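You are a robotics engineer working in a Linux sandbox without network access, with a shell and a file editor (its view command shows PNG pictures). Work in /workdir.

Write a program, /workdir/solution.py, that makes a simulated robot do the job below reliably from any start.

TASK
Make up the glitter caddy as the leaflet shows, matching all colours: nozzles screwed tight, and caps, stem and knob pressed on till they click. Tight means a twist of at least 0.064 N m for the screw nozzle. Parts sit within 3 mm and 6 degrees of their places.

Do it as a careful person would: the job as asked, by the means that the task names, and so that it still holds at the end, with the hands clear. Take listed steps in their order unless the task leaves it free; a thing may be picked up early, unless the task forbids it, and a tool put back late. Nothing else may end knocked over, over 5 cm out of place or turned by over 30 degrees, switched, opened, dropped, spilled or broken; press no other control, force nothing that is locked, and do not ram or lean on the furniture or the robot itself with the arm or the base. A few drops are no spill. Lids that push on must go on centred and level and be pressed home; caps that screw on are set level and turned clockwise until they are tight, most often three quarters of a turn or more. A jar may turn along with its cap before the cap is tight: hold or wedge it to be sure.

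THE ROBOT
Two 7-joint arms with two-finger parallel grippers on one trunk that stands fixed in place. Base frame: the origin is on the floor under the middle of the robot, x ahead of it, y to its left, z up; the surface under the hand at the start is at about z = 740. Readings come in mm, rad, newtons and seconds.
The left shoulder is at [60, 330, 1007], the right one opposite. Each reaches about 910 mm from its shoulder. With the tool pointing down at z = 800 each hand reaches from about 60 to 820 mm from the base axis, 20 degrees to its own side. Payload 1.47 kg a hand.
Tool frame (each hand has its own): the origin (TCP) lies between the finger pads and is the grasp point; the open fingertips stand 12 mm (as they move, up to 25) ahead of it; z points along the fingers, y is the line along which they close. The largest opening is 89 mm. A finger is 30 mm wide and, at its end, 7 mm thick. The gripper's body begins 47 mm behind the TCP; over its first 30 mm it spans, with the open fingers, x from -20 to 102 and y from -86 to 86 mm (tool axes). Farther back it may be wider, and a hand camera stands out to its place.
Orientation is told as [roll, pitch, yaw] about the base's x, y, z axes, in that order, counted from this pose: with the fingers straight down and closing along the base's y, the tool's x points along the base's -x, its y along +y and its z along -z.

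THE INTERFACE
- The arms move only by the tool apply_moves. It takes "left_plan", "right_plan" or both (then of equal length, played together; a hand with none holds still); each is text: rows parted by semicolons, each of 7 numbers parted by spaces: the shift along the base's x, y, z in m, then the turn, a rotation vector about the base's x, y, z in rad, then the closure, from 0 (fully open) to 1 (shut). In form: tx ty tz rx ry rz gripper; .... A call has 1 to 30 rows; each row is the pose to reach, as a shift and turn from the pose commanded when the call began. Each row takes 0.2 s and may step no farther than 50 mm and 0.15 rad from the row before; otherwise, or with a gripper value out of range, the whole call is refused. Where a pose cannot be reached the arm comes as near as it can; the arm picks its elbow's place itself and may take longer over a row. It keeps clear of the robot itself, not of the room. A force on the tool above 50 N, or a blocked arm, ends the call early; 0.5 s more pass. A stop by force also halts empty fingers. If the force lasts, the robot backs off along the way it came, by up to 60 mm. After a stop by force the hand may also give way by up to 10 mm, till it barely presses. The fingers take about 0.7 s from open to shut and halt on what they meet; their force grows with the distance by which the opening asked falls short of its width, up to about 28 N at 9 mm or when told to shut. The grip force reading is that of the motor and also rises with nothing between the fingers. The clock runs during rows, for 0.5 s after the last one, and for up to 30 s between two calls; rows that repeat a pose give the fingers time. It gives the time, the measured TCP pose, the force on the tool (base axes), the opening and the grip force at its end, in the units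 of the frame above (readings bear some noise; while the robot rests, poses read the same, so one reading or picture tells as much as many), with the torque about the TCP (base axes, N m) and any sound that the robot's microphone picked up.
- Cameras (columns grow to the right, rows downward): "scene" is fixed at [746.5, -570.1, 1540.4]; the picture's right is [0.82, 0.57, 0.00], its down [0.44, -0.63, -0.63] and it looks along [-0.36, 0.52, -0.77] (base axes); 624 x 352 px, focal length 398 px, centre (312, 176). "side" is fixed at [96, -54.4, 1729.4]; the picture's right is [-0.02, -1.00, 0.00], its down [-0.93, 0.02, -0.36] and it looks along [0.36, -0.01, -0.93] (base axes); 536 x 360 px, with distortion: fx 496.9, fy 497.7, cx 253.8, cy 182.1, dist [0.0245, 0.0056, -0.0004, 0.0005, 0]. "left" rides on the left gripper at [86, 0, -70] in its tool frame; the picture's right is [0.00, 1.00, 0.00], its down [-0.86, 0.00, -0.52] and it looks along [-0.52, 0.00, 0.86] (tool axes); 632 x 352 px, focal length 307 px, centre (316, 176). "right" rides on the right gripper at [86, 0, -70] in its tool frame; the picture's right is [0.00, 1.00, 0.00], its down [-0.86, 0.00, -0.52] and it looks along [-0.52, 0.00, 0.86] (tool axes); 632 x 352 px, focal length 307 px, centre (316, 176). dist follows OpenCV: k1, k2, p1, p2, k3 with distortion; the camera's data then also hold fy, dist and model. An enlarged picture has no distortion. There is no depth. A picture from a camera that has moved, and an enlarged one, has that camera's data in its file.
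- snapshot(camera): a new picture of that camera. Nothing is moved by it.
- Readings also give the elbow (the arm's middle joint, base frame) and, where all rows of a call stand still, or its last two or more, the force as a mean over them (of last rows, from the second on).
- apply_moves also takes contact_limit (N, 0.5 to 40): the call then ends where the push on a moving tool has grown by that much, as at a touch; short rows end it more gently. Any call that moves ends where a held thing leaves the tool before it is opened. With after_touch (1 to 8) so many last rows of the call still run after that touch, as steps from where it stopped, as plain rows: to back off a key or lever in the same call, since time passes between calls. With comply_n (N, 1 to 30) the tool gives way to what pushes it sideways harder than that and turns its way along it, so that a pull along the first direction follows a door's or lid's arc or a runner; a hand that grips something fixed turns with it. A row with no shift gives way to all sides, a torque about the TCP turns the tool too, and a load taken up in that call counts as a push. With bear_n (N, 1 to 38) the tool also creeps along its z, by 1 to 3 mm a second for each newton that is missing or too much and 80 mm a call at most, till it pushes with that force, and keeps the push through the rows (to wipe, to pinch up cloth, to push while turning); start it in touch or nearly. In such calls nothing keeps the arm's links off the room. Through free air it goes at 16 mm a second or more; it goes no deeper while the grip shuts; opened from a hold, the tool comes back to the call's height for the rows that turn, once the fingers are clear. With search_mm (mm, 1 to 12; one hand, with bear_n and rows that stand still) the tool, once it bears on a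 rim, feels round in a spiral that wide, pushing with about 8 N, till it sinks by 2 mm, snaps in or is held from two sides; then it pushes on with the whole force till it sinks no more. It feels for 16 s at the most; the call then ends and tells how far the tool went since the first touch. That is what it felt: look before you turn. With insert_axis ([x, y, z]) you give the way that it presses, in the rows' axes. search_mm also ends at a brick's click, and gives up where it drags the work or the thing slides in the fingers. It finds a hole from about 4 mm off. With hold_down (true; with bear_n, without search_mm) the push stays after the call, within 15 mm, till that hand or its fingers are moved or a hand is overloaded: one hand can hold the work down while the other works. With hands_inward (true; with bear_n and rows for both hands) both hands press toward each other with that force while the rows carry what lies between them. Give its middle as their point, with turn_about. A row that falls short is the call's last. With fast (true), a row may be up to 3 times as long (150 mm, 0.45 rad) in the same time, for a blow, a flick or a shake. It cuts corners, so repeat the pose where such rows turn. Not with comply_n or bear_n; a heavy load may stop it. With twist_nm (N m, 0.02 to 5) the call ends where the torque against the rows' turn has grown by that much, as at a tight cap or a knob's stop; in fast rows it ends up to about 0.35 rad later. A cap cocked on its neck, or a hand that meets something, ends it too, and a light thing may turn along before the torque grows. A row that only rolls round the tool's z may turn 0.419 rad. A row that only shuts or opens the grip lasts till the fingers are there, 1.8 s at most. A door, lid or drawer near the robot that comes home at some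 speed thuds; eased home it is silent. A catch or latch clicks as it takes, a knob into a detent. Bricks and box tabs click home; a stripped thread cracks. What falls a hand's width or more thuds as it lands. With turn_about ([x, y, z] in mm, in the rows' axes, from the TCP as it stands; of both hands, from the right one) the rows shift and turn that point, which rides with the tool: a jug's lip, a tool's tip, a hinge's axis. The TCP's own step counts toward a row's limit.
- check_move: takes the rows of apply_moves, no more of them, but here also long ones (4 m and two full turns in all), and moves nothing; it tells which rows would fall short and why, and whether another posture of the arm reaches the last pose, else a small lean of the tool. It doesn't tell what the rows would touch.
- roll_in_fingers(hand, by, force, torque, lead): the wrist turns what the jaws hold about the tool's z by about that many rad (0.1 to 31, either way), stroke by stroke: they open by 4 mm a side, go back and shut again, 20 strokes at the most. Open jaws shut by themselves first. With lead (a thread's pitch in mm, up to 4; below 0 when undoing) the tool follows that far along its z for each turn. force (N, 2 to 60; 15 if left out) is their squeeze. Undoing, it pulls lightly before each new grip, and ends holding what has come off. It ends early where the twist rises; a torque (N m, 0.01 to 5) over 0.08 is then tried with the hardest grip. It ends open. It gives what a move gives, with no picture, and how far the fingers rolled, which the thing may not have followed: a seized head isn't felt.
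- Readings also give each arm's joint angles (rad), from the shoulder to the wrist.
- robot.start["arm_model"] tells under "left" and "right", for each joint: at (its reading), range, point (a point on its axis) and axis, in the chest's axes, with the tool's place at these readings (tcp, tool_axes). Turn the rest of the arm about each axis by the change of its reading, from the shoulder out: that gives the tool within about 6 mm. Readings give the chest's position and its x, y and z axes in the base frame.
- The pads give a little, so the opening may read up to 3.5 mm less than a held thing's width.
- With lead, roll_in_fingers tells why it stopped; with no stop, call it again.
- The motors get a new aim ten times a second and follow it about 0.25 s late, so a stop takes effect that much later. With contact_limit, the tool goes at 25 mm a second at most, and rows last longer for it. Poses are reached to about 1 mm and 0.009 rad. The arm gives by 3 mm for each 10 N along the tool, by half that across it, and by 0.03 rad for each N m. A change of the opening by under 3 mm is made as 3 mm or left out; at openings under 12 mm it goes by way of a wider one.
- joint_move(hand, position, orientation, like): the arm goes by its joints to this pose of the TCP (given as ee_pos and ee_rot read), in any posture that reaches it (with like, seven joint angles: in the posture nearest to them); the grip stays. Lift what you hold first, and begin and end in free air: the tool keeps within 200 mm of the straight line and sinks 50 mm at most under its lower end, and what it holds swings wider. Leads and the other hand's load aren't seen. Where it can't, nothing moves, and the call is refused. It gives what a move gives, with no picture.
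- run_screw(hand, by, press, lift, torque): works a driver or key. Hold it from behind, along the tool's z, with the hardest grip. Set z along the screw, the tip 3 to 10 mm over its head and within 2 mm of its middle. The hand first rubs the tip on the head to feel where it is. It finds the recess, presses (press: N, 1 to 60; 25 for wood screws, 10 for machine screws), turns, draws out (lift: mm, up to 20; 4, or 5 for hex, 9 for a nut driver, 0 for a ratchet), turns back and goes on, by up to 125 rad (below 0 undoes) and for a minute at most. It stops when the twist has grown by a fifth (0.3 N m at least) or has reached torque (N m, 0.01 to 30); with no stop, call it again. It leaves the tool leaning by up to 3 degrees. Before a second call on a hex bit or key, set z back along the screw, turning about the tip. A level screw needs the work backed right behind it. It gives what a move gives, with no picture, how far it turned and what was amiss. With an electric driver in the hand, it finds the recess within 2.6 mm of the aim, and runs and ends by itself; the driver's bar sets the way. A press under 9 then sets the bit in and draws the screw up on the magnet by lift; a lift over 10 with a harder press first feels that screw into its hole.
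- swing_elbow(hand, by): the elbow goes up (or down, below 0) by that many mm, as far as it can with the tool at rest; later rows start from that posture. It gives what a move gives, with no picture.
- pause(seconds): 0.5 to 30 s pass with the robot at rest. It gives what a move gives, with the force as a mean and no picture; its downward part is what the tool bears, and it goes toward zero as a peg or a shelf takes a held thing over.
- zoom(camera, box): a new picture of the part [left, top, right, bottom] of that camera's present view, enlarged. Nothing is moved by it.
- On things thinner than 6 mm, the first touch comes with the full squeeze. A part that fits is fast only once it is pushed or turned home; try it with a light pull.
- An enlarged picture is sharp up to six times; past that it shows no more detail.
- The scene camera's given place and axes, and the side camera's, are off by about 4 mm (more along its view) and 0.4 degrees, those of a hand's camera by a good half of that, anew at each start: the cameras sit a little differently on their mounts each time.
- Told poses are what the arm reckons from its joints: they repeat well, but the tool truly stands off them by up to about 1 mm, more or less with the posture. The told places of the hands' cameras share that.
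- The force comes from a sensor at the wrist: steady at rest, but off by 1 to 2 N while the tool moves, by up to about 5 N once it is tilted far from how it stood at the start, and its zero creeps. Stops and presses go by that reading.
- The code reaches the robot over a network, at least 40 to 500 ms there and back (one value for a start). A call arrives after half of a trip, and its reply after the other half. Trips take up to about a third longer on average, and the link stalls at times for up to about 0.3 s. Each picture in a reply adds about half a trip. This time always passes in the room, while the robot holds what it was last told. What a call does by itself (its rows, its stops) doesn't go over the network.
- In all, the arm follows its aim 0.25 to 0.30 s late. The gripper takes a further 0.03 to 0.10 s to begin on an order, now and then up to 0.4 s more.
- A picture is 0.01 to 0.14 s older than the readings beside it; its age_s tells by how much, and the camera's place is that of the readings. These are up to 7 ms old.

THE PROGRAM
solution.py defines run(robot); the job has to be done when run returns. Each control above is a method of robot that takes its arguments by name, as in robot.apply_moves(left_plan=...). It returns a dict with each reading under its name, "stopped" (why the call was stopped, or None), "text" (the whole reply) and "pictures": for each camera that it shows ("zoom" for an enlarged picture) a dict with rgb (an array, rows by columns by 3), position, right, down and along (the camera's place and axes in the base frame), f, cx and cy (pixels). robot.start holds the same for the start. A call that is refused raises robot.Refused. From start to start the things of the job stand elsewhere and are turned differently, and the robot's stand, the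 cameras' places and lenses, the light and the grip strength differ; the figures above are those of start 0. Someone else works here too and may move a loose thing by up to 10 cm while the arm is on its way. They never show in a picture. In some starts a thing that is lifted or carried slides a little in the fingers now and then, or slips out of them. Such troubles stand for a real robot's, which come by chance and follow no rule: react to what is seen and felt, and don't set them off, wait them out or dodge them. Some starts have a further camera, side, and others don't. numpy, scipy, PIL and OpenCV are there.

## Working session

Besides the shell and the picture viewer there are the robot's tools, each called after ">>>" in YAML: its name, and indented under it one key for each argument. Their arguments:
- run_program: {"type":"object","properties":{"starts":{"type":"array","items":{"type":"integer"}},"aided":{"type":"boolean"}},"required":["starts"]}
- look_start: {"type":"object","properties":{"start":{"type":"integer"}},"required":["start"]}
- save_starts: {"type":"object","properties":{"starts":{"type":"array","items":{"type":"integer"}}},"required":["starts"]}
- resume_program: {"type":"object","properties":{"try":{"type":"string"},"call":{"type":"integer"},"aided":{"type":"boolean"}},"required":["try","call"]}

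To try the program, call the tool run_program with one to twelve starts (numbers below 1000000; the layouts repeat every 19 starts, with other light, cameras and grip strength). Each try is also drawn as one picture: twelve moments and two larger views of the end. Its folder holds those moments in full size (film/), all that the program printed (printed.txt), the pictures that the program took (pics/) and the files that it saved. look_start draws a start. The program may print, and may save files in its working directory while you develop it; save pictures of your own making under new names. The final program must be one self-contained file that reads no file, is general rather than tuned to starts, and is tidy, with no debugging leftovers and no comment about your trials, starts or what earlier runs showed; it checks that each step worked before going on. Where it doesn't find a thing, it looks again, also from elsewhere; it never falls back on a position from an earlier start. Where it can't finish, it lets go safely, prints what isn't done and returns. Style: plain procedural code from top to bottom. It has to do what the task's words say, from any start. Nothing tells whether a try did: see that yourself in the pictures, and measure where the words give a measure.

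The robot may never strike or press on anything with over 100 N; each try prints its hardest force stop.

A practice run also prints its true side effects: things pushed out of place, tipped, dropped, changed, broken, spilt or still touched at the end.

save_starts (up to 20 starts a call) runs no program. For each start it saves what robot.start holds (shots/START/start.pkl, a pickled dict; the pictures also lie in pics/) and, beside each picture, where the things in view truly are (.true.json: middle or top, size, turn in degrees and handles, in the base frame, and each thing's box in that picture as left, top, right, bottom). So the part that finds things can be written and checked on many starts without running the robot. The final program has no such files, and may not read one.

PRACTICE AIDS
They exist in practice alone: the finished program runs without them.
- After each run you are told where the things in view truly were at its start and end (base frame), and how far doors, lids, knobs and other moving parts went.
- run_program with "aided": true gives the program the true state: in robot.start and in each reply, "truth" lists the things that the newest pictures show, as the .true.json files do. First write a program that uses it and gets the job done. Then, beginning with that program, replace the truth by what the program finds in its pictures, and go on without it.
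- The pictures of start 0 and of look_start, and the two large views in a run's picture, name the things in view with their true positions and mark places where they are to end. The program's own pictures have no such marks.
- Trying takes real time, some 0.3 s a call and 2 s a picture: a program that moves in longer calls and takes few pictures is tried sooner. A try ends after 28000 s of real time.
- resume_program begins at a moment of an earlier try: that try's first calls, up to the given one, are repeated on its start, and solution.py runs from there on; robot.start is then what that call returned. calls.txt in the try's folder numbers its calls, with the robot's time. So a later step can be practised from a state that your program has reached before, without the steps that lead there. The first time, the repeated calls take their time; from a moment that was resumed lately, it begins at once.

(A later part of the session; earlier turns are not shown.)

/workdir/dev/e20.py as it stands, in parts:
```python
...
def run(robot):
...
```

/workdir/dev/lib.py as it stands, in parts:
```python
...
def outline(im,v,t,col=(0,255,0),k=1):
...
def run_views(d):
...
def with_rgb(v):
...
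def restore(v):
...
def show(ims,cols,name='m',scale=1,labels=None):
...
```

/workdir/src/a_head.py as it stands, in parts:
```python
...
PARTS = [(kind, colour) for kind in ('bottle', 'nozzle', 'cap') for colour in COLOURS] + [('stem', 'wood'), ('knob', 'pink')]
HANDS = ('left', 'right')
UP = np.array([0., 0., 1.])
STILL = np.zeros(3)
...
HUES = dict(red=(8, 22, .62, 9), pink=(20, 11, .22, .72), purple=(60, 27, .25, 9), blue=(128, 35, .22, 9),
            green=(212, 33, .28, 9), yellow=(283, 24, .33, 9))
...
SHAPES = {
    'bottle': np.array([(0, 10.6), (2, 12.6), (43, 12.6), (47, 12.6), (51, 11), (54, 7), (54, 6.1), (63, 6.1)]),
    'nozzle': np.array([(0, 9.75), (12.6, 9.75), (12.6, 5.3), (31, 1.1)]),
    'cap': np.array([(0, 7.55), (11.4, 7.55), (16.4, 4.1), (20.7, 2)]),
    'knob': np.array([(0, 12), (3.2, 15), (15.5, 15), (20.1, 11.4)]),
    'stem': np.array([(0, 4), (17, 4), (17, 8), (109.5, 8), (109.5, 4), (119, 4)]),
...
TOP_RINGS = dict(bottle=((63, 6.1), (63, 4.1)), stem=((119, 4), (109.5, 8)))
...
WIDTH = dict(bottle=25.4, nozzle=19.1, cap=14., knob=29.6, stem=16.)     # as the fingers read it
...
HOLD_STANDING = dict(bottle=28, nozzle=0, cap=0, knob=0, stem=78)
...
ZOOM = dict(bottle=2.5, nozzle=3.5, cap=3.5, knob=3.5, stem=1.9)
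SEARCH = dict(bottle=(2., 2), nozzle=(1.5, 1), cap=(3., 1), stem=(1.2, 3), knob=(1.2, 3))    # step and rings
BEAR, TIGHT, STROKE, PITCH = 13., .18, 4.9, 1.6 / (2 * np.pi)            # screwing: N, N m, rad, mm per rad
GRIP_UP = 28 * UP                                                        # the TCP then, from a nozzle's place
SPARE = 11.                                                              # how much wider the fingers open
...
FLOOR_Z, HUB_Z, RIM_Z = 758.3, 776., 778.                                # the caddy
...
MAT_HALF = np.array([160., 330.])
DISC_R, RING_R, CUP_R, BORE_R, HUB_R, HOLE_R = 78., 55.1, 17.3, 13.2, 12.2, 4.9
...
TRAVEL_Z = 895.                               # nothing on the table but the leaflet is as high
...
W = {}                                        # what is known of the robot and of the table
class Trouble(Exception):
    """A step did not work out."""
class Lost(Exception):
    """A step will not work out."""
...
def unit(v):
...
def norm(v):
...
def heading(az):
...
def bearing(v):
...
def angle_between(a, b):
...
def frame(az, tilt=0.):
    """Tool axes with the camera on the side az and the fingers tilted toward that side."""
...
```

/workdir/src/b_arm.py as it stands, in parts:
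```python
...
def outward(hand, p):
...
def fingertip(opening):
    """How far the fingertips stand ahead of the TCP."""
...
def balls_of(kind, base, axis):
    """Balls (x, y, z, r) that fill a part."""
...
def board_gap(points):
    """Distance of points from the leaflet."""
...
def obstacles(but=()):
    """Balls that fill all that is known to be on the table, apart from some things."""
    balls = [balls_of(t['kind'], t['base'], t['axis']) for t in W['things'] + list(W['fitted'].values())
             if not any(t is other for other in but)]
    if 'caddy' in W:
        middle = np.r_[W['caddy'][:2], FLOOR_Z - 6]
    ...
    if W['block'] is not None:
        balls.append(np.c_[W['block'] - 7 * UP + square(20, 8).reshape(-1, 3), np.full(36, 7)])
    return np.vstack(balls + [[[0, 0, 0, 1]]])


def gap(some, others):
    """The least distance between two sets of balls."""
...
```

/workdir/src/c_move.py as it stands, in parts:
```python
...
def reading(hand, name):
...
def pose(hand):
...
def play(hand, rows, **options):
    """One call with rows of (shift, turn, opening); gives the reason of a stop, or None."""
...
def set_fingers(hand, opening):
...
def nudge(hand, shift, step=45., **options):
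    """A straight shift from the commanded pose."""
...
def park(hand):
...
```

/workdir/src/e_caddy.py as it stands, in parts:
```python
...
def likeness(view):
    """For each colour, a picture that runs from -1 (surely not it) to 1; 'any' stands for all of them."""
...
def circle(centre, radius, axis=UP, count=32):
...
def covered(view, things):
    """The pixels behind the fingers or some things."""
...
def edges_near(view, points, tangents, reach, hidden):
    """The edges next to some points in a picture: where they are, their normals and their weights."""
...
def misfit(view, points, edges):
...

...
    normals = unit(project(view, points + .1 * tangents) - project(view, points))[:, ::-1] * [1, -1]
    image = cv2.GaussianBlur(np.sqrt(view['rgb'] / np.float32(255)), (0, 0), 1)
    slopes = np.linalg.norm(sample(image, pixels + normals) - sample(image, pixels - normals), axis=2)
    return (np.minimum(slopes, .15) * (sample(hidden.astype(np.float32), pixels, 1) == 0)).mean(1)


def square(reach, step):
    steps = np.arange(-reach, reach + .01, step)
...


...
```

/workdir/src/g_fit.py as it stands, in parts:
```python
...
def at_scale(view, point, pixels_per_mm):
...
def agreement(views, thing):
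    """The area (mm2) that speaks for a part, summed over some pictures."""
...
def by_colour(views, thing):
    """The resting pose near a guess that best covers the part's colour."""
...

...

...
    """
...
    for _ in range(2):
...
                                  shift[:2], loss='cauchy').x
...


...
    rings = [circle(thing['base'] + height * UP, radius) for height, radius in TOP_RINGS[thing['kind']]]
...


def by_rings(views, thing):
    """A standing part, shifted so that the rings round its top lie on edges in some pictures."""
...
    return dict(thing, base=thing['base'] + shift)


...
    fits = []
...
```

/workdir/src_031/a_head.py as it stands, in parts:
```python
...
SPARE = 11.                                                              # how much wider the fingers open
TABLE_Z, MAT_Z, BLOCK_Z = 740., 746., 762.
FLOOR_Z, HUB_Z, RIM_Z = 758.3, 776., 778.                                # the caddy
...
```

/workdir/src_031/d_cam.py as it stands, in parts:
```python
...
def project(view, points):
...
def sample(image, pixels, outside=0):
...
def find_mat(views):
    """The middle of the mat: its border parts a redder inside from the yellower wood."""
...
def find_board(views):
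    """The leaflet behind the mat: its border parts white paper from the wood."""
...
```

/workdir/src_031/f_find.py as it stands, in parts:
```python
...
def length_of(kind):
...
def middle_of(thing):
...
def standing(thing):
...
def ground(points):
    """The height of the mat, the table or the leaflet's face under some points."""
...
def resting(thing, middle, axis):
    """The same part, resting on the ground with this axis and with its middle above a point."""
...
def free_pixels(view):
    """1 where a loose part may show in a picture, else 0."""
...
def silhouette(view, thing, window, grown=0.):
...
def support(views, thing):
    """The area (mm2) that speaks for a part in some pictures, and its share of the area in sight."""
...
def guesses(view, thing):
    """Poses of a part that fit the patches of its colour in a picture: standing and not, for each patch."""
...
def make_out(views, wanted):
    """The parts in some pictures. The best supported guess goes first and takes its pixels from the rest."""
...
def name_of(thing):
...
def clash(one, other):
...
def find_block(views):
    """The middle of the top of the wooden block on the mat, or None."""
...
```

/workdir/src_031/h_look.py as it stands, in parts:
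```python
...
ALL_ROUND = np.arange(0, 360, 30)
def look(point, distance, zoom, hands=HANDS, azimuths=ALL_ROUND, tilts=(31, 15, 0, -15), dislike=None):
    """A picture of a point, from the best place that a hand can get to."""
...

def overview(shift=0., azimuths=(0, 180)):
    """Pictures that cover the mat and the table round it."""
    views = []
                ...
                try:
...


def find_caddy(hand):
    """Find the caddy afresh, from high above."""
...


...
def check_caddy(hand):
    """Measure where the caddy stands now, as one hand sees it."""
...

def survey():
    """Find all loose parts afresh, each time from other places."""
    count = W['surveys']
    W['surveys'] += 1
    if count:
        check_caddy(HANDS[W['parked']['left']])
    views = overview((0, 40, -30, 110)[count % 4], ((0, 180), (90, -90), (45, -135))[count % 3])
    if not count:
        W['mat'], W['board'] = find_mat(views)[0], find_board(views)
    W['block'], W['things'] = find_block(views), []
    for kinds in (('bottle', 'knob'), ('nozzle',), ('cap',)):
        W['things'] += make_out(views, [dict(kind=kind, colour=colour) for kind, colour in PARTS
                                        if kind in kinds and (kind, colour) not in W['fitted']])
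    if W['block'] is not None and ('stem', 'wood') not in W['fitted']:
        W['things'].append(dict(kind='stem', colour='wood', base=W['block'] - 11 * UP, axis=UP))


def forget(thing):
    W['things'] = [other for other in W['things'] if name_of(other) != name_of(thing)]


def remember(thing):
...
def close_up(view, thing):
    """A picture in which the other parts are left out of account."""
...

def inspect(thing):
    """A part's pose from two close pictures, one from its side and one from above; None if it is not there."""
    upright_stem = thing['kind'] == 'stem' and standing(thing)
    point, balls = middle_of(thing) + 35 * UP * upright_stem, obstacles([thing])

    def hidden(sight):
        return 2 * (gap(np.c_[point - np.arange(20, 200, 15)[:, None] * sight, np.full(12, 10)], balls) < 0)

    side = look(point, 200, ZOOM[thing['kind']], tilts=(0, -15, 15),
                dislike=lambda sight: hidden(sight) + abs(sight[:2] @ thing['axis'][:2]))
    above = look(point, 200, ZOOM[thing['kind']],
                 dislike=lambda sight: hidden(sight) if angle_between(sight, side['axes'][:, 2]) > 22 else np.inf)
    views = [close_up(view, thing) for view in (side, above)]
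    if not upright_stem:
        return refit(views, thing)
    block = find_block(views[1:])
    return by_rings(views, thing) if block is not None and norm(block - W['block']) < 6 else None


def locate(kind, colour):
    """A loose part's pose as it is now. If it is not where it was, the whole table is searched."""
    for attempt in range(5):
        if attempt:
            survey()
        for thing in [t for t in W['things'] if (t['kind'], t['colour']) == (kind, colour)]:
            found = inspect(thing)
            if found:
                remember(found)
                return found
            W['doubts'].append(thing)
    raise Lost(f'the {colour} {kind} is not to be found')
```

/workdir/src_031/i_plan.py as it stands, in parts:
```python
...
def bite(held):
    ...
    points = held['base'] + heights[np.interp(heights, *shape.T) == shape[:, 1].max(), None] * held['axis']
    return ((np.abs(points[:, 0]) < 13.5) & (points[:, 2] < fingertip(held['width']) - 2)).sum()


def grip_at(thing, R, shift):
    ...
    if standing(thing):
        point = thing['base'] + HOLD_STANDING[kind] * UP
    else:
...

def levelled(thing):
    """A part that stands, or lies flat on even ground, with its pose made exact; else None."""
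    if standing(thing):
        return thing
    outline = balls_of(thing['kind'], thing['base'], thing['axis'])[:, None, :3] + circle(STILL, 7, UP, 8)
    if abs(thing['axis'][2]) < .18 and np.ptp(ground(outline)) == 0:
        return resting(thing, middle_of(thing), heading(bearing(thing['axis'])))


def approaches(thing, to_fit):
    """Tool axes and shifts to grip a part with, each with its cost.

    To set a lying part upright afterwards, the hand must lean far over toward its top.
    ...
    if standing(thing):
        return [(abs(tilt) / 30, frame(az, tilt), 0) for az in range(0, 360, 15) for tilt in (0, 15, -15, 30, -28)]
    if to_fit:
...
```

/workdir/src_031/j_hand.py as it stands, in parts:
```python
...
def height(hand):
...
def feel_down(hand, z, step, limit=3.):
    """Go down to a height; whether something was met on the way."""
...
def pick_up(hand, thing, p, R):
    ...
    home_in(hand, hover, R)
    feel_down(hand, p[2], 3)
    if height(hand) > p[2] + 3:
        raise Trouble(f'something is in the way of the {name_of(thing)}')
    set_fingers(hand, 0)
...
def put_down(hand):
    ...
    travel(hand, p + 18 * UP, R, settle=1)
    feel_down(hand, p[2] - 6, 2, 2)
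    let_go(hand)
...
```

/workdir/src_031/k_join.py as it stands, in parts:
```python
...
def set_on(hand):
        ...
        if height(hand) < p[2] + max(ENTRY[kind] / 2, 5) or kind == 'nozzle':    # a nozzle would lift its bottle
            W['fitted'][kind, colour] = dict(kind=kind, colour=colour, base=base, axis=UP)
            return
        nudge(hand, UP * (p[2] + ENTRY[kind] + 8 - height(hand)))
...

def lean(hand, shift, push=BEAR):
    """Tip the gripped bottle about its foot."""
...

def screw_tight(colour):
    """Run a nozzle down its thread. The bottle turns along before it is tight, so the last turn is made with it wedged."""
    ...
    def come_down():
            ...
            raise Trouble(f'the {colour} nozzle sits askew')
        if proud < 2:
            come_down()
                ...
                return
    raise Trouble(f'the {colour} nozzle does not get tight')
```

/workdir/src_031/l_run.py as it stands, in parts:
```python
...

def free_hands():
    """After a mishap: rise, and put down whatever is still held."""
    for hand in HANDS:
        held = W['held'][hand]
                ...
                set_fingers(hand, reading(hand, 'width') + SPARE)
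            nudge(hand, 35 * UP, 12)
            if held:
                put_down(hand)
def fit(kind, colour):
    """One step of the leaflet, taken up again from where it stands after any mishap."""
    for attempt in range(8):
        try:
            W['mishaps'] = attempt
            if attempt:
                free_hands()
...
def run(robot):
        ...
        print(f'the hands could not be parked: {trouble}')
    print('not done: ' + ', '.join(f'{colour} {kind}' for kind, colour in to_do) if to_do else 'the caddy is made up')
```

```bash
cd /workdir; python - <<'E'
def sub(f,a,b):
    s=open(f).read(); assert s.count(a)==1,(f,a,s.count(a)); open(f,'w').write(s.replace(a,b))
def between(f,a,b,new):
    s=open(f).read(); i=s.index(a); j=s.index(b,i) if b else len(s); open(f,'w').write(s[:i]+new+s[j:])
between('src/e_caddy.py','def sharpness(','def square(','''def sharpness(view, choices, tangents, hidden):
    """For some sets of points, how well they lie on edges."""
    pixels, points = project(view, choices), choices.mean(0)
    normals = unit(project(view, points + .1 * tangents) - project(view, points))[:, ::-1] * [1, -1]
    image = cv2.GaussianBlur(np.sqrt(view['rgb'] / np.float32(255)), (0, 0), 1)
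    slopes = np.linalg.norm(sample(image, pixels + normals) - sample(image, pixels - normals), axis=2)
    return (np.minimum(slopes, .15) * (sample(hidden.astype(np.float32), pixels, 1) == 0)).mean(1)


''')
between('src/g_fit.py','def by_rings(',None,'''def slide_onto_edges(views, edges_of, reach):
    """The sideways shift that lays a model's edges on those in some pictures, and how sharp these are.

    For a picture, edges_of gives points, the way the edges run there, and each point's share of the shift.
    """
    models = [(view, *edges_of(view), covered(view, [])) for view in views]
    shifts = square(reach, .5).reshape(-1, 3)
    scores = sum(sharpness(view, points + shifts[:, None] * shares, tangents, hidden)
                 for view, points, tangents, shares, hidden in models) / len(views)
    shift = shifts[scores.argmax()]
    for _ in range(2):
        found = [(view, points, shares, edges_near(view, points + shift * shares, tangents,
                                                   .9 * view['f'] / norm(points[0] - view['place']), hidden))
                 for view, points, tangents, shares, hidden in models]
        shift[:2] = least_squares(lambda x: np.concatenate([misfit(view, points + [*x, 0] * shares, edges)
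                                                            for view, points, shares, edges in found]),
                                  shift[:2], loss='cauchy').x
    return shift, scores.max()


def top_rings(thing):
    """Points on the rings round a standing part's top, and the way that the rings run."""
    rings = [circle(thing['base'] + height * UP, radius) for height, radius in TOP_RINGS[thing['kind']]]
    return np.vstack(rings), np.tile(np.cross(UP, circle(STILL, 1)), (len(rings), 1))


def by_rings(views, thing):
    """A standing part, shifted so that the rings round its top lie on edges in some pictures."""
    shift, _ = slide_onto_edges(views, lambda view: (*top_rings(thing), np.ones((1, 1))), 4)
    return dict(thing, base=thing['base'] + shift)


def block_by_edges(views, block):
    """The middle of the block's top, from the edges round it."""
    fits = []
    for yaw in range(-45, 45, 3):
        sides = np.repeat([yaw, yaw + 90, yaw + 180, yaw + 270], 12)
        along = np.array([heading(az + 90) for az in sides])
        points = block + BLOCK_HALF * (np.cross(along, UP) + np.tile(np.linspace(-.85, .85, 12), 4)[:, None] * along)
        fits.append(slide_onto_edges(views, lambda view: (points, along, np.ones((1, 1))), 5))
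    return block + max(fits, key=lambda fit: fit[1])[0]


def stem_in_block(views):
    """The stem as it leans in the hole of its block, or None if it is not there."""
    blocks = [block for block in (find_block([view]) for view in views) if block is not None]
    if not blocks or norm(blocks[-1] - W['block']) > 20:
        return None
    W['block'] = block_by_edges(views, blocks[-1])
    stem = dict(kind='stem', colour='wood', base=W['block'] - HOLE_DEPTH * UP, axis=UP)
    pivot, top = W['block'] - HOLE_DEPTH / 2 * UP, stem['base'] + length_of('stem') * UP

    def edges_of(view):
        points, tangents = top_rings(stem)
        sight = unit(top - view['place'])
        if sight[2] > -.95:
            shaft = stem['base'] + np.linspace(22, 105, 24)[:, None] * UP
            points = np.vstack([points] + [shaft + side * 8 * unit(np.cross(UP, sight)) for side in (-1, 1)])
            tangents = np.vstack([tangents, np.tile(UP, (48, 1))])
        return points, tangents, (points - pivot)[:, 2:] / (top - pivot)[2]

    shift, sharp = slide_onto_edges(views, edges_of, 20)
    axis = unit(top + shift - pivot)
    return dict(stem, base=pivot - HOLE_DEPTH / 2 * axis, axis=axis, sharp=sharp) if sharp > .0 else None


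def mistaken(views, thing):
    """Whether what fills a part's outline is of another colour, or is a cap instead of a nozzle."""
    outlines = [silhouette(view, thing, None) * free_pixels(view) for view in views]
    areas = {colour: sum((outline * (likeness(view)[colour] > 0)).sum() for view, outline in zip(views, outlines))
             for colour in HUES}
    own = areas.get(thing['colour'], .15 * sum(outline.sum() for outline in outlines))
    if any(areas.get(colour, 0) > own for kind, colour in PARTS if (kind, colour) not in W['fitted']):
        return True
    if thing['kind'] != 'nozzle':
        return False
    cap = by_colour(views, resting(dict(thing, kind='cap'), middle_of(thing), thing['axis']))
    return support(views, thing)[1] < .77 * support(views, cap)[1]


def refit(views, thing):
    """A part's pose in some close pictures, or None if it is not about where it was."""
    centre = middle_of(thing)
    coarse, fine = ([at_scale(view, centre, scale) for view in views] for scale in (1.5, 3))
    near = [guess for view in coarse for guess in guesses(view, thing) if norm(middle_of(guess) - centre) < 25]
    best = {}
    for guess in sorted([thing] + near, key=lambda guess: agreement(coarse, guess)):
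        best[standing(guess)] = guess
    found = max((by_colour(fine, guess) for guess in best.values()), key=lambda guess: agreement(fine, guess))
    if support(fine[-1:], found)[1] < .1 or support(fine, found)[1] < .18 or mistaken(fine, found):
        return None
    return by_rings(views, found) if standing(found) and found['kind'] in TOP_RINGS else found
''')
sub('src/a_head.py',"TABLE_Z, MAT_Z, BLOCK_Z = 740., 746., 762.","TABLE_Z, MAT_Z = 740., 746.\nBLOCK_Z, BLOCK_HALF, HOLE_DEPTH = 762., 23., 11.                         # the block that holds the stem")
E
cat > dev/t38.py <<'E'
from lib import *
import time
ims=[];lab=[]
for s in sys.argv[1:]:
    V=run_views(f'031_start{s}'); L=open(V[0]['dir']+'/trace.txt').read().split('\n')
    c=[int(l.split('#')[1].split()[0]) for l in L if l.endswith('fit stem wood')]
    if not c: continue
    I=[v for v in V if v['call']>c[0] and v['ctx'][-1]=='inspect' and v['point'][2]>830]
    for a,b in list(zip(I[::2],I[1::2]))[:2]:
        restore(a); thing=[t for t in W['things'] if t['kind']=='stem'][0]; old=W['block'].copy()
        views=[close_up(with_rgb(v),thing) for v in (a,b)]; t0=time.process_time()
        f=stem_in_block(views); dt=time.process_time()-t0
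        if f is None: print(s,'none'); continue
        blk=W['block'].copy()
        print(s,b['call'],'block',blk,blk-old,'lean %.1f to %.0f sharp %.3f'%(angle_between(f['axis'],UP),bearing(f['axis']),f['sharp']),'%.1fs'%dt,'single',[block_by_edges([v],blk)[:2]-blk[:2] for v in views])
        for v in views:
            im=v['rgb'].copy(); outline(im,v,f)
            for ring in [circle(f['base']+h*f['axis'],r,f['axis']) for h,r in TOP_RINGS['stem']]+[blk+BLOCK_HALF*np.array([[1,1,0],[1,-1,0],[-1,-1,0],[-1,1,0]])]:
                cv2.polylines(im,[(project(v,ring)*8).astype(np.int32)],True,(255,255,0),1,cv2.LINE_AA,3)
            ims.append(im[:290,190:442]); lab.append(s)
show(ims,8,scale=.95,labels=lab)
E
python dev/t38.py 64 65 66 67 68 69 70 73 74 75
```

```text
64 1565 block [297.06 187.01 762.  ] [1.06 3.01 0.  ] lean 5.7 to -69 sharp 0.049 0.8s single [array([-1.21, -4.94]), array([0.29, 0.07])]
65 1938 block [345.95  92.74 762.  ] [ 1.95 -1.26  0.  ] lean 9.3 to 52 sharp 0.079 0.7s single [array([-0.3 , -2.11]), array([-3.4 , -0.63])]
65 1952 block [345.84  91.58 762.  ] [ 1.84 -2.42  0.  ] lean 9.3 to 50 sharp 0.068 0.7s single [array([-0.14, -0.58]), array([-3.48,  0.56])]
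66 1427 block [297.86  84.45 762.  ] [3.86 0.45 0.  ] lean 1.0 to 157 sharp 0.059 0.7s single [array([-0.2 ,  0.26]), array([-4.27, -0.93])]
67 1589 block [347.04  88.06 762.  ] [1.04 2.06 0.  ] lean 1.4 to -110 sharp 0.042 0.7s single [array([-0.35,  0.1 ]), array([ 1. , -0.1])]
68 1739 block [448.18 233.29 762.  ] [ 2.18 -0.71  0.  ] lean 1.5 to 148 sharp 0.059 0.7s single [array([0.21, 0.35]), array([-0.23,  4.07])]
69 1730 block [296.95  32.72 762.  ] [ 2.95 -1.28  0.  ] lean 0.8 to 158 sharp 0.065 0.7s single [array([-0.24,  0.3 ]), array([0.33, 3.96])]
70 1745 block [397.35 183.48 762.  ] [ 3.35 -0.52  0.  ] lean 1.3 to 162 sharp 0.048 0.7s single [array([-4.52,  0.56]), array([ 0.12, -1.  ])]
73 1790 block [296.64 122.32 762.  ] [-1.36 -1.68  0.  ] lean 7.6 to -29 sharp 0.052 0.7s single [array([4.23, 0.88]), array([ 0.29, -0.32])]
73 1804 block [297.04 122.69 762.  ] [-0.96 -1.31  0.  ] lean 7.8 to -35 sharp 0.059 0.8s single [array([0.12, 0.41]), array([-0.08,  3.99])]
74 1705 block [444.03 132.52 762.  ] [ 0.03 -1.48  0.  ] lean 1.3 to 53 sharp 0.074 0.9s single [array([0.32, 4.79]), array([-0.73, -0.33])]
75 2543 block [369.64  44.75 762.  ] [1.64 0.75 0.  ] lean 1.2 to -149 sharp 0.047 0.9s single [array([-0.22, -0.25]), array([0.27, 1.13])]
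```

View /tmp/m.png

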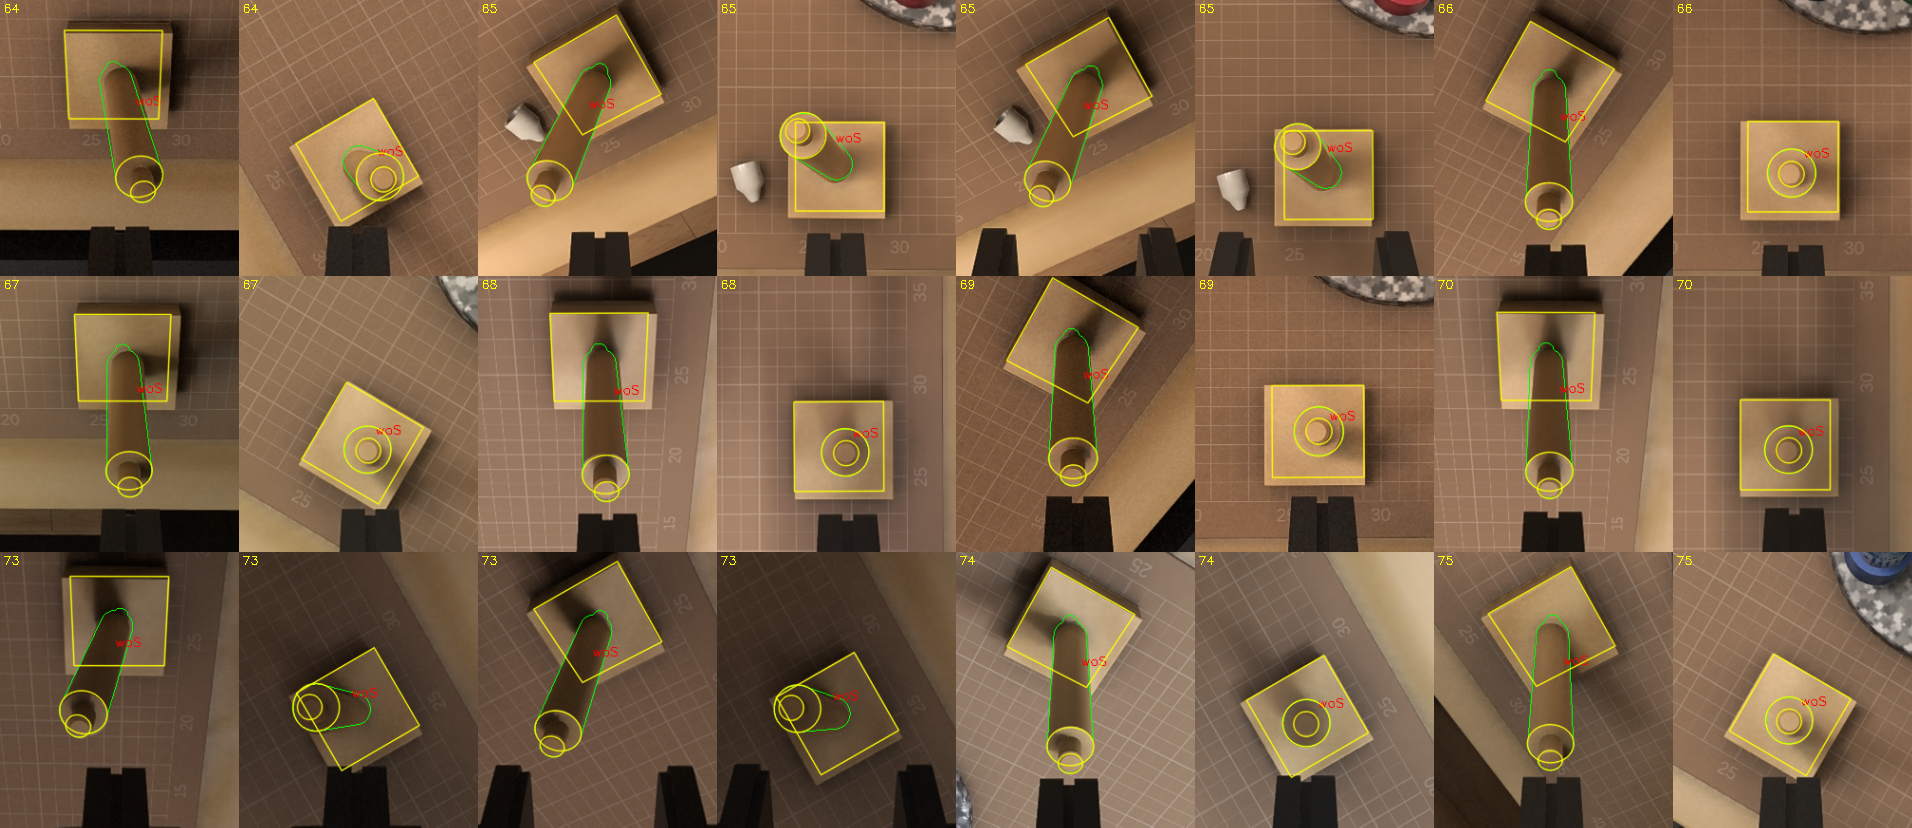

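```bash
cd /workdir; sed -i 's/= 762., 23., 11. /= 762., 25., 11. /' src/a_head.py; sed -i 's/\[:2\]:$/[:(1 if s!="65" else 9):(1 if s!="65" else 2)]:/' dev/t38.py; python dev/t38.py 64 65 66 67 68 69 70 73 74 75
```

```text
64 1565 block [294.9  184.79 762.  ] [-1.1   0.79  0.  ] lean 5.3 to -53 sharp 0.059 0.9s single [array([-1.18, -0.22]), array([0.3 , 0.18])]
65 1938 block [343.78  94.82 762.  ] [-0.22  0.82  0.  ] lean 9.3 to 42 sharp 0.075 0.7s single [array([-0.29,  0.37]), array([ 0.77, -0.56])]
65 2134 block [343.25  94.75 762.  ] [-0.75  0.75  0.  ] lean 0.4 to -10 sharp 0.040 0.9s single [array([-0.31,  0.43]), array([ 0.68, -0.39])]
65 2168 block [343.8   94.95 762.  ] [-0.2   0.95  0.  ] lean 0.4 to -59 sharp 0.042 0.8s single [array([-0.32,  0.7 ]), array([ 0.36, -0.8 ])]
65 2203 block [343.26  94.61 762.  ] [-0.74  0.61  0.  ] lean 0.6 to -0 sharp 0.042 0.9s single [array([-0.34,  0.47]), array([ 0.97, -0.39])]
66 1427 block [295.63  86.32 762.  ] [1.63 2.32 0.  ] lean 0.8 to -60 sharp 0.068 0.9s single [array([-0.22,  0.5 ]), array([ 0.22, -0.44])]
67 1589 block [345.47  85.75 762.  ] [-0.53 -0.25  0.  ] lean 0.4 to -0 sharp 0.053 0.9s single [array([-0.92,  0.08]), array([ 0.41, -0.02])]
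68 1739 block [445.96 235.52 762.  ] [-0.04  1.52  0.  ] lean 0.5 to -77 sharp 0.071 0.9s single [array([0.23, 0.21]), array([-0.25, -0.5 ])]
69 1730 block [294.8   34.81 762.  ] [0.8  0.81 0.  ] lean 0.9 to -60 sharp 0.073 0.9s single [array([-0.25,  0.34]), array([ 0.47, -0.33])]
70 1745 block [395.15 185.94 762.  ] [1.15 1.94 0.  ] lean 0.9 to -89 sharp 0.072 0.9s single [array([-0.11,  0.22]), array([ 0.12, -1.43])]
73 1790 block [298.82 125.   762.  ] [0.82 1.   0.  ] lean 7.2 to -44 sharp 0.061 0.9s single [array([-0.13,  0.44]), array([ 0.21, -0.89])]
74 1705 block [446.   134.81 762.  ] [2.   0.81 0.  ] lean 0.4 to -137 sharp 0.079 0.8s single [array([0.46, 0.2 ]), array([-0.52, -0.49])]
75 2543 block [367.46  43.19 762.  ] [-0.54 -0.81  0.  ] lean 0.3 to 47 sharp 0.052 1.0s single [array([-0.26, -0.82]), array([0.35, 0.48])]
```

View /tmp/m.png

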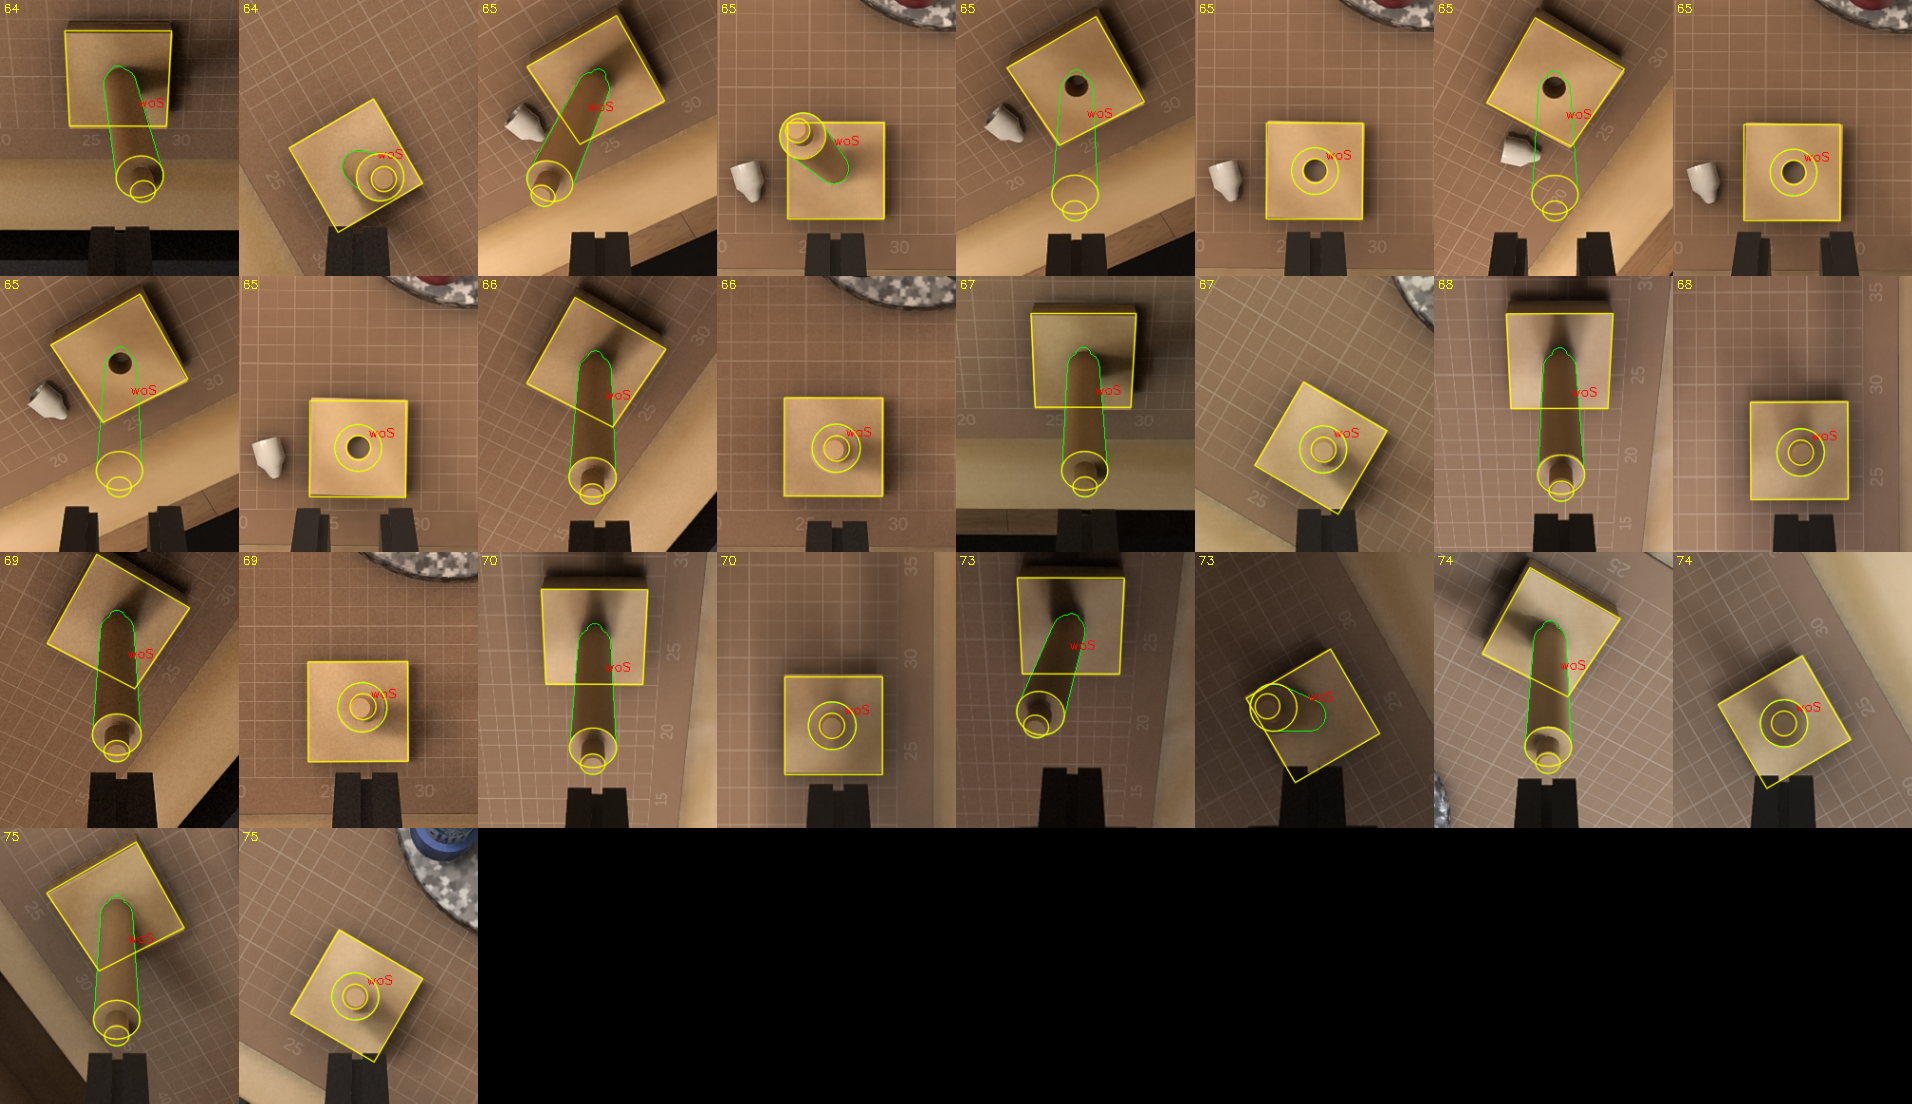

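```bash
cd /workdir; cat > dev/t39.py <<'E'
from lib import *
for s in sys.argv[1:]:
    V=run_views(f'031_start{s}'); L=open(V[0]['dir']+'/trace.txt').read().split('\n')
    c=[int(l.split('#')[1].split()[0]) for l in L if l.endswith('fit stem wood')]
    I=[v for v in V if v['call']>c[0] and v['ctx'][-1]=='inspect' and v['point'][2]>830]
    for a,b in list(zip(I[::2],I[1::2]))[:5]:
        restore(a); thing=[t for t in W['things'] if t['kind']=='stem'][0]
        views=[close_up(with_rgb(v),thing) for v in (a,b)]
        f=stem_in_block(views); g=stem_in_block(views[:1])
        print(s,b['call'],'both %.3f'%f['sharp'],'side %.3f'%g['sharp'] if g else None, (g['axis']-f['axis'])[:2]*119 if g else '')
E
python dev/t39.py 64 65 66 67 68 69 70 73 74 75
```

```text
64 1565 both 0.059 side 0.071 [-4.84  0.4 ]
65 1938 both 0.075 side 0.074 [ 5.06 -6.02]
65 1952 both 0.070 side 0.071 [ 5.8  -6.15]
65 2134 both 0.040 side 0.018 [-18.23 -20.6 ]
65 2151 both 0.037 side 0.018 [-18.65 -18.83]
65 2168 both 0.042 side 0.021 [20.69 -8.95]
66 1427 both 0.068 side 0.110 [ 0.26 -0.6 ]
67 1589 both 0.053 side 0.073 [ 1.22 -0.05]
68 1739 both 0.071 side 0.102 [-0.11  5.55]
69 1730 both 0.073 side 0.112 [ 0.3  -0.45]
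70 1745 both 0.072 side 0.100 [0.03 0.03]
73 1790 both 0.061 side 0.096 [-1.53 -6.73]
73 1804 both 0.054 side 0.087 [-5.15 -5.74]
73 1816 both 0.054 side 0.073 [-1.35 -0.84]
74 1705 both 0.079 side 0.096 [-1.1  -0.62]
75 2543 both 0.052 side 0.067 [0.49 1.23]
```

```bash
cd /workdir; cat > dev/ed.py <<'E'
def sub(f,a,b):
    f='/workdir/src/'+f; s=open(f).read(); assert s.count(a)==1,(f,a,s.count(a)); open(f,'w').write(s.replace(a,b))
def between(f,a,b,new):
    f='/workdir/src/'+f; s=open(f).read(); i=s.index(a); j=s.index(b,i) if b else len(s); open(f,'w').write(s[:i]+new+s[j:])
E
cd dev; python - <<'E'
from ed import *
# ---- stem
between('g_fit.py','def stem_in_block(','def mistaken(','''def stem_in_block(views):
    """The stem as it leans in the wide hole of its block, or None if it is not there."""
    blocks = [block for block in (find_block([view]) for view in views) if block is not None and norm(block - W['block']) < 20]
    if not blocks:
        return None
    W['block'] = block_by_edges(views, np.mean(blocks, axis=0))
    stem, rise = upright_stem(), length_of('stem') - HOLE_DEPTH

    def edges_of(view):
        points, tangents = top_rings(stem)
        shaft, flank = stem['base'] + np.linspace(22, 105, 24)[:, None] * UP, unit(np.cross(UP, W['block'] - view['place']))
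        points = np.vstack([points] + [shaft + side * WIDTH['stem'] / 2 * flank for side in (-1, 1)])
        return points, np.vstack([tangents, np.tile(UP, (48, 1))]), (points - stem['base'])[:, 2:] / length_of('stem')

    shift, sharp = slide_onto_edges(views, edges_of, 22)
    mouth = W['block'] + unit(shift) * (HOLE_PLAY if norm(shift) > 6 else 0)
    axis = unit(W['block'] + shift + rise * UP - mouth)
    return dict(stem, base=mouth - HOLE_DEPTH * axis, axis=axis) if sharp > .035 else None


''')
sub('a_head.py',"BLOCK_Z, BLOCK_HALF, HOLE_DEPTH = 762., 25., 11.                         #","BLOCK_Z, BLOCK_HALF, HOLE_DEPTH, HOLE_PLAY = 762., 25., 11., 2.          #")
open('/workdir/src/f_find.py','a').write('''

def upright_stem():
    return dict(kind='stem', colour='wood', base=W['block'] - HOLE_DEPTH * UP, axis=UP)
''')
# ---- obstacles
between('b_arm.py',"    balls = [balls_of(t['kind'], t['base'], t['axis']) for t in W['things'] + list","    if 'caddy' in W:",
'''    things = [t for t in W['things'] + list(W['fitted'].values()) if not any(t is other for other in but)]
    balls = [balls_of(t['kind'], t['base'], t['axis']) for t in things]
    for thing, stack in zip(things, balls):
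        if thing['kind'] == 'stem' and ('stem', 'wood') not in W['fitted']:    # it may lean any way
            stack[:, 3] += (stack[:, 2] - thing['base'][2]) / 12
''')
sub('b_arm.py',"square(20, 8).reshape(-1, 3), np.full(36, 7)","square(21, 7).reshape(-1, 3), np.full(49, 7)")
# ---- looking
between('h_look.py','def overview(','def find_caddy(','''def view_from_above(point):
    """A picture from high above a point, in a list; an empty list if no hand gets there."""
    for distance, azimuths in ((430, (0, 180)), (360, (0, 180)), (360, ALL_ROUND)):
        try:
            return [look(point, distance, distance / 215, HANDS, azimuths, (31, 20, 10, 0, -10))]
        except Trouble:
            continue
    return []


def in_sight(view, spots):
    return sample(cv2.erode(free_pixels(view), np.ones((15, 15)), borderValue=0), project(view, spots)) > .5


def overview(shift):
    """Pictures that cover the mat and the table round it: nine in rows, and more for what these leave out."""
    views = []
    for row, y in enumerate((270, 0, -270)):
        for x in (-165, 0, 165)[::(-1) ** row]:
            views += view_from_above(W['mat'] + shift + [x, y, 0])
    spots = W['mat'] + square(440, 20).reshape(-1, 3)
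    spots = spots[(np.abs(spots[:, 0] - W['mat'][0] - 20) < MAT_HALF[0] + 50) & (board_gap(spots) > 30)
                  & (np.linalg.norm(spots[:, :2] - W['caddy'][:2], axis=1) > DISC_R + 18)]
    for _ in range(4):
        spots = spots[~np.any([in_sight(view, spots) for view in views], axis=0)]
        near = np.linalg.norm(spots[:, None] - spots, axis=2) < 80
        if near.sum(1).max(initial=0) < 2:
            break
        gap_spots = near[near.sum(1).argmax()]
        views += view_from_above(spots[gap_spots].mean(0))
        if gap_spots.all():
            break
        spots = spots[~gap_spots]
    return views


''')
between('h_look.py','def survey(','def forget(','''def survey():
    """Find all loose parts afresh, each time from other places. What is not seen this time is kept in mind."""
    count, known = W['surveys'], W['things']
    W['surveys'] += 1
    if count:
        check_caddy(HANDS[W['parked']['left']])
    views = overview(np.array([(0, 0, 0), (20, 60, 0), (-20, -60, 0), (50, 0, 0)])[count % 4])
    if not count:
        W['mat'], W['board'] = find_mat(views)[0], find_board(views)
    block, W['things'] = find_block(views), []
    if block is not None:
        W['block'] = block
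    if W['block'] is not None and ('stem', 'wood') not in W['fitted']:
        W['things'].append(upright_stem())
    for kinds in (('bottle', 'knob'), ('nozzle',), ('cap',)):
        W['things'] += make_out(views, [dict(kind=kind, colour=colour) for kind, colour in PARTS
                                        if kind in kinds and (kind, colour) not in W['fitted']])
    W['things'] += [old for old in known if not any(name_of(new) == name_of(old) or clash(new, old) for new in W['things'])]


''')
between('h_look.py','def inspect(',None,'''def inspect(thing):
    """A part's pose from two close pictures, as a rule from its side and from above; None if it is not there."""
    in_block = thing['kind'] == 'stem' and standing(thing)
    point, balls = middle_of(thing) + 25 * UP * in_block, obstacles([thing])
    slanted, steep, apart = (0, -15, 15), (31, 15, 0, -15), 35 if in_block else 22

    def hidden(sight):
        return 2 * (gap(np.c_[point - np.arange(20, 200, 15)[:, None] * sight, np.full(12, 10)], balls) < 0)

    first = look(point, 200, ZOOM[thing['kind']], tilts=slanted,
                 dislike=lambda sight: hidden(sight) + abs(sight[:2] @ thing['axis'][:2]))
    second = look(point, 200, ZOOM[thing['kind']], tilts=slanted if in_block else steep,
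                  dislike=lambda sight: hidden(sight) if apart < angle_between(sight, first['axes'][:, 2]) < 55 + 35 * (not in_block) else np.inf)
    views = [close_up(view, thing) for view in (first, second)]
    return stem_in_block(views) if in_block else refit(views, thing)


def locate(kind, colour):
    """A loose part's pose as it is now. If it is not where it was, the whole table is searched."""
    for attempt in range(5):
        if attempt:
            survey()
        for thing in [t for t in W['things'] if (t['kind'], t['colour']) == (kind, colour)]:
            found = inspect(thing)
            if found:
                remember(found)
                return found
            W['doubts'].append(thing)
            forget(thing)
    raise Lost(f'the {colour} {kind} is not to be found')
''')
sub('h_look.py',"if apart < angle_between(sight, first['axes'][:, 2]) < 55 + 35 * (not in_block) else np.inf)","if apart < angle_between(sight, first['axes'][:, 2]) < atmost else np.inf)")
sub('h_look.py',"    slanted, steep, apart = (0, -15, 15), (31, 15, 0, -15), 35 if in_block else 22\n","    slanted, steep = (0, -15, 15), (31, 15, 0, -15)\n    apart, atmost = (32, 56) if in_block else (22, 180)\n")
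# ---- planning
sub('i_plan.py',"fingertip(held['width']) - 2)).sum()","fingertip(held['width']) - 3.2)).sum()")
sub('i_plan.py',"thing['base'] + HOLD_STANDING[kind] * UP","thing['base'] + HOLD_STANDING[kind] * thing['axis']")
between('i_plan.py','def levelled(','def approaches(','''def levelled(thing):
    """A part that stands or lies flat on even ground, with its pose made exact; else None."""
    if standing(thing) and thing['kind'] == 'stem':
        return thing
    if standing(thing):
        return thing if np.ptp(ground(circle(thing['base'], SHAPES[thing['kind']][0, 1] + 2))) == 0 else None
    outline = balls_of(thing['kind'], thing['base'], thing['axis'])[:, None, :3] + circle(STILL, 7, UP, 8)
    if abs(thing['axis'][2]) < .18 and np.ptp(ground(outline)) == 0:
        return resting(thing, middle_of(thing), heading(bearing(thing['axis'])))


''')
sub('i_plan.py',"""        return [(abs(tilt) / 30, frame(az, tilt), 0) for az in range(0, 360, 15) for tilt in (0, 15, -15, 30, -28)]""",
"""        return [(abs(tilt) / 30 + 30 * abs(heading(az + 90) @ thing['axis']), frame(az, tilt), 0)
                for az in range(0, 360, 15) for tilt in (0, 15, -15, 30, -28)]""")
# ---- hand
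sub('j_hand.py',"""    feel_down(hand, p[2], 3)
    if height(hand) > p[2] + 3:
""","""    if feel_down(hand, p[2], 3) and height(hand) > p[2] + 3:
        feel_down(hand, p[2], 1.5, 4)
    if height(hand) > p[2] + 3:
        W['shunned'] += [(either, p, R) for either in HANDS]
""")
sub('j_hand.py',"feel_down(hand, p[2] - 6, 2, 2)","feel_down(hand, p[2] + .5, 2, 2)")
# ---- join
sub('k_join.py',"""            W['fitted'][kind, colour] = dict(kind=kind, colour=colour, base=base, axis=UP)
""","""            W['fitted'][kind, colour], W['held'][hand] = dict(kind=kind, colour=colour, base=base, axis=UP), None
""")
between('k_join.py','def lean(','def screw_tight(','''def lean(hand, shift, push=BEAR, angle=0.):
    """Tip the gripped bottle about its foot, and turn it clockwise by some rad."""
    w, count = np.cross(UP, shift) / 87 - angle * UP, int(norm(shift) / 6 + angle / .1) + 2
    play(hand, [(shift * k, w * k, 0) for k in np.minimum(np.arange(1, count + 2) / count, 1)], bear_n=push)
    return shift


def tighten(hand, inward, force):
    """Wedge the bottle in its cup by leaning it, and turn the nozzle in small steps. Gives the twist reached."""
    def twist():
        return -reading(hand, 'ft_torque') @ pose(hand)[1][:, 2]

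    def missing():
        return (reading(hand, 'contact_force') - idle_force + force * inward) * [1, 1, 0]

    idle_force, idle_twist, twists = reading(hand, 'contact_force'), twist(), [0]
    set_fingers(hand, 0)
    play(hand, [(STILL, STILL, 0)] * 3, bear_n=BEAR)
    leant = lean(hand, 10 * inward - 1.5 * heading(outward(hand, pose(hand)[0])))
    for count, angle in enumerate([.12] * 3 + [.08] * 8):
        for _ in range(2 if count else 7):
            if norm(missing()) > (4 if count else 2.2) and norm(leant) < 22:
                leant = leant + lean(hand, unit(missing()) * min(.4 * norm(missing()), 2.5))
        play(hand, [(STILL, pose(hand)[1][:, 2] * angle * k, 0) for k in (.3, .7, 1)], bear_n=BEAR)
        twists = sorted(twists + [twist() - idle_twist])
        if twists[-1] > 2.4 * TIGHT or twists[-2] > 1.6 * TIGHT:
            break
    lean(hand, -leant, 3, .25)
    set_fingers(hand, WIDTH['nozzle'] + SPARE)
    return twists[-1]


''')
sub('a_head.py',"BEAR, TIGHT, STROKE, PITCH = 13., .18, 4.9, 1.6 / (2 * np.pi)            #","BEAR, TIGHT, STROKE, PITCH = 12., .064, 4.9, 1.6 / (2 * np.pi)           #")
between('k_join.py',"        if proud < 2:","    raise Trouble(f'the {colour} nozzle does not get tight')",'''        if proud < 4:
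            come_down()
            twist = tighten(hand, unit((np.r_[W['caddy'][:2], 0] - p) * [1, 1, 0]), 7.5 + attempt / 2)
            nudge(hand, 45 * UP, 15)
            if twist > TIGHT + .012 * (3 - attempt):
                return
''')
# ---- run
sub('l_run.py',"            nudge(hand, 35 * UP, 12)\n","            nudge(hand, UP * np.clip(TRAVEL_Z + 50 - height(hand), 0, 35), 12)\n")
sub('l_run.py','''    for attempt in range(8):
        try:
            W['mishaps'] = attempt
''','''    W['shunned'] = []
    for attempt in range(8):
        try:
            W['mishaps'] = attempt
''')
between('l_run.py',"    try:\n        free_hands()\n        for hand in HANDS:","    print('not done",'''    for _ in range(4):
        try:
            free_hands()
            for hand in HANDS:
                park(hand)
            break
        except Trouble as trouble:
            print(f'the hands are not clear yet: {trouble}')
''')
E
cd ..; python dev/build.py; python dev/lint.py; cat dev/t17.py | head -30
```

```text
undefined set()
unused {'run'}
exec(open('/workdir/dev/lib.py').read())
import time
for s in [int(a) for a in sys.argv[1:]]:
    D=prepared(s) if s<38 else close(s); V=[v for v in D['log'] if v['name']=='tile']
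    wanted=[dict(kind=k,colour=c) for k in ('bottle','nozzle','cap') for c in COLOURS]+[dict(kind='knob',colour='pink')]
    W['mat']=find_mat(V)[0]; W['board']=find_board(V)
    t=time.time(); F=sum((make_out(V,[w for w in wanted if w['kind'] in ks]) for ks in (('bottle','knob'),('nozzle',),('cap',))),[]); dt=time.time()-t
    T={tuple(x['centre']):x for v in V for x in v['truth'] or []}; msg=[]; errs=[]
    for x in T.values():
        k=KIND.get(x['name'])
        if not k: continue
        d,i=min([(norm(middle_of(f)-x['centre']),i) for i,f in enumerate(F) if f['kind']==k]); tilt=angle_between(F[i]['axis'],UP); errs.append(d)
        if d>6 or abs(tilt-x['tilt'])>35: msg.append(f"{k} {x['centre']} t{x['tilt']} -> {F[i]['colour']} d{d:.1f} t{tilt:.0f}")
    print(s,len(F),'%.0fs'%dt,sorted('%.2f %s'%(f['share'],name_of(f)) for f in F)[:2],'minx %.0f'%min(middle_of(f)[0]-W['mat'][0] for f in F),[name_of(w) for w in wanted if name_of(w) not in map(name_of,F)],*msg,sep=' | ',flush=True)
    ims=[]
    for v in V:
        im=v['rgb'][...,::-1].copy(); [outline(im,v,f) for f in F]; ims.append(im)
    mont(ims,3,f'v/det{s}.png')
```

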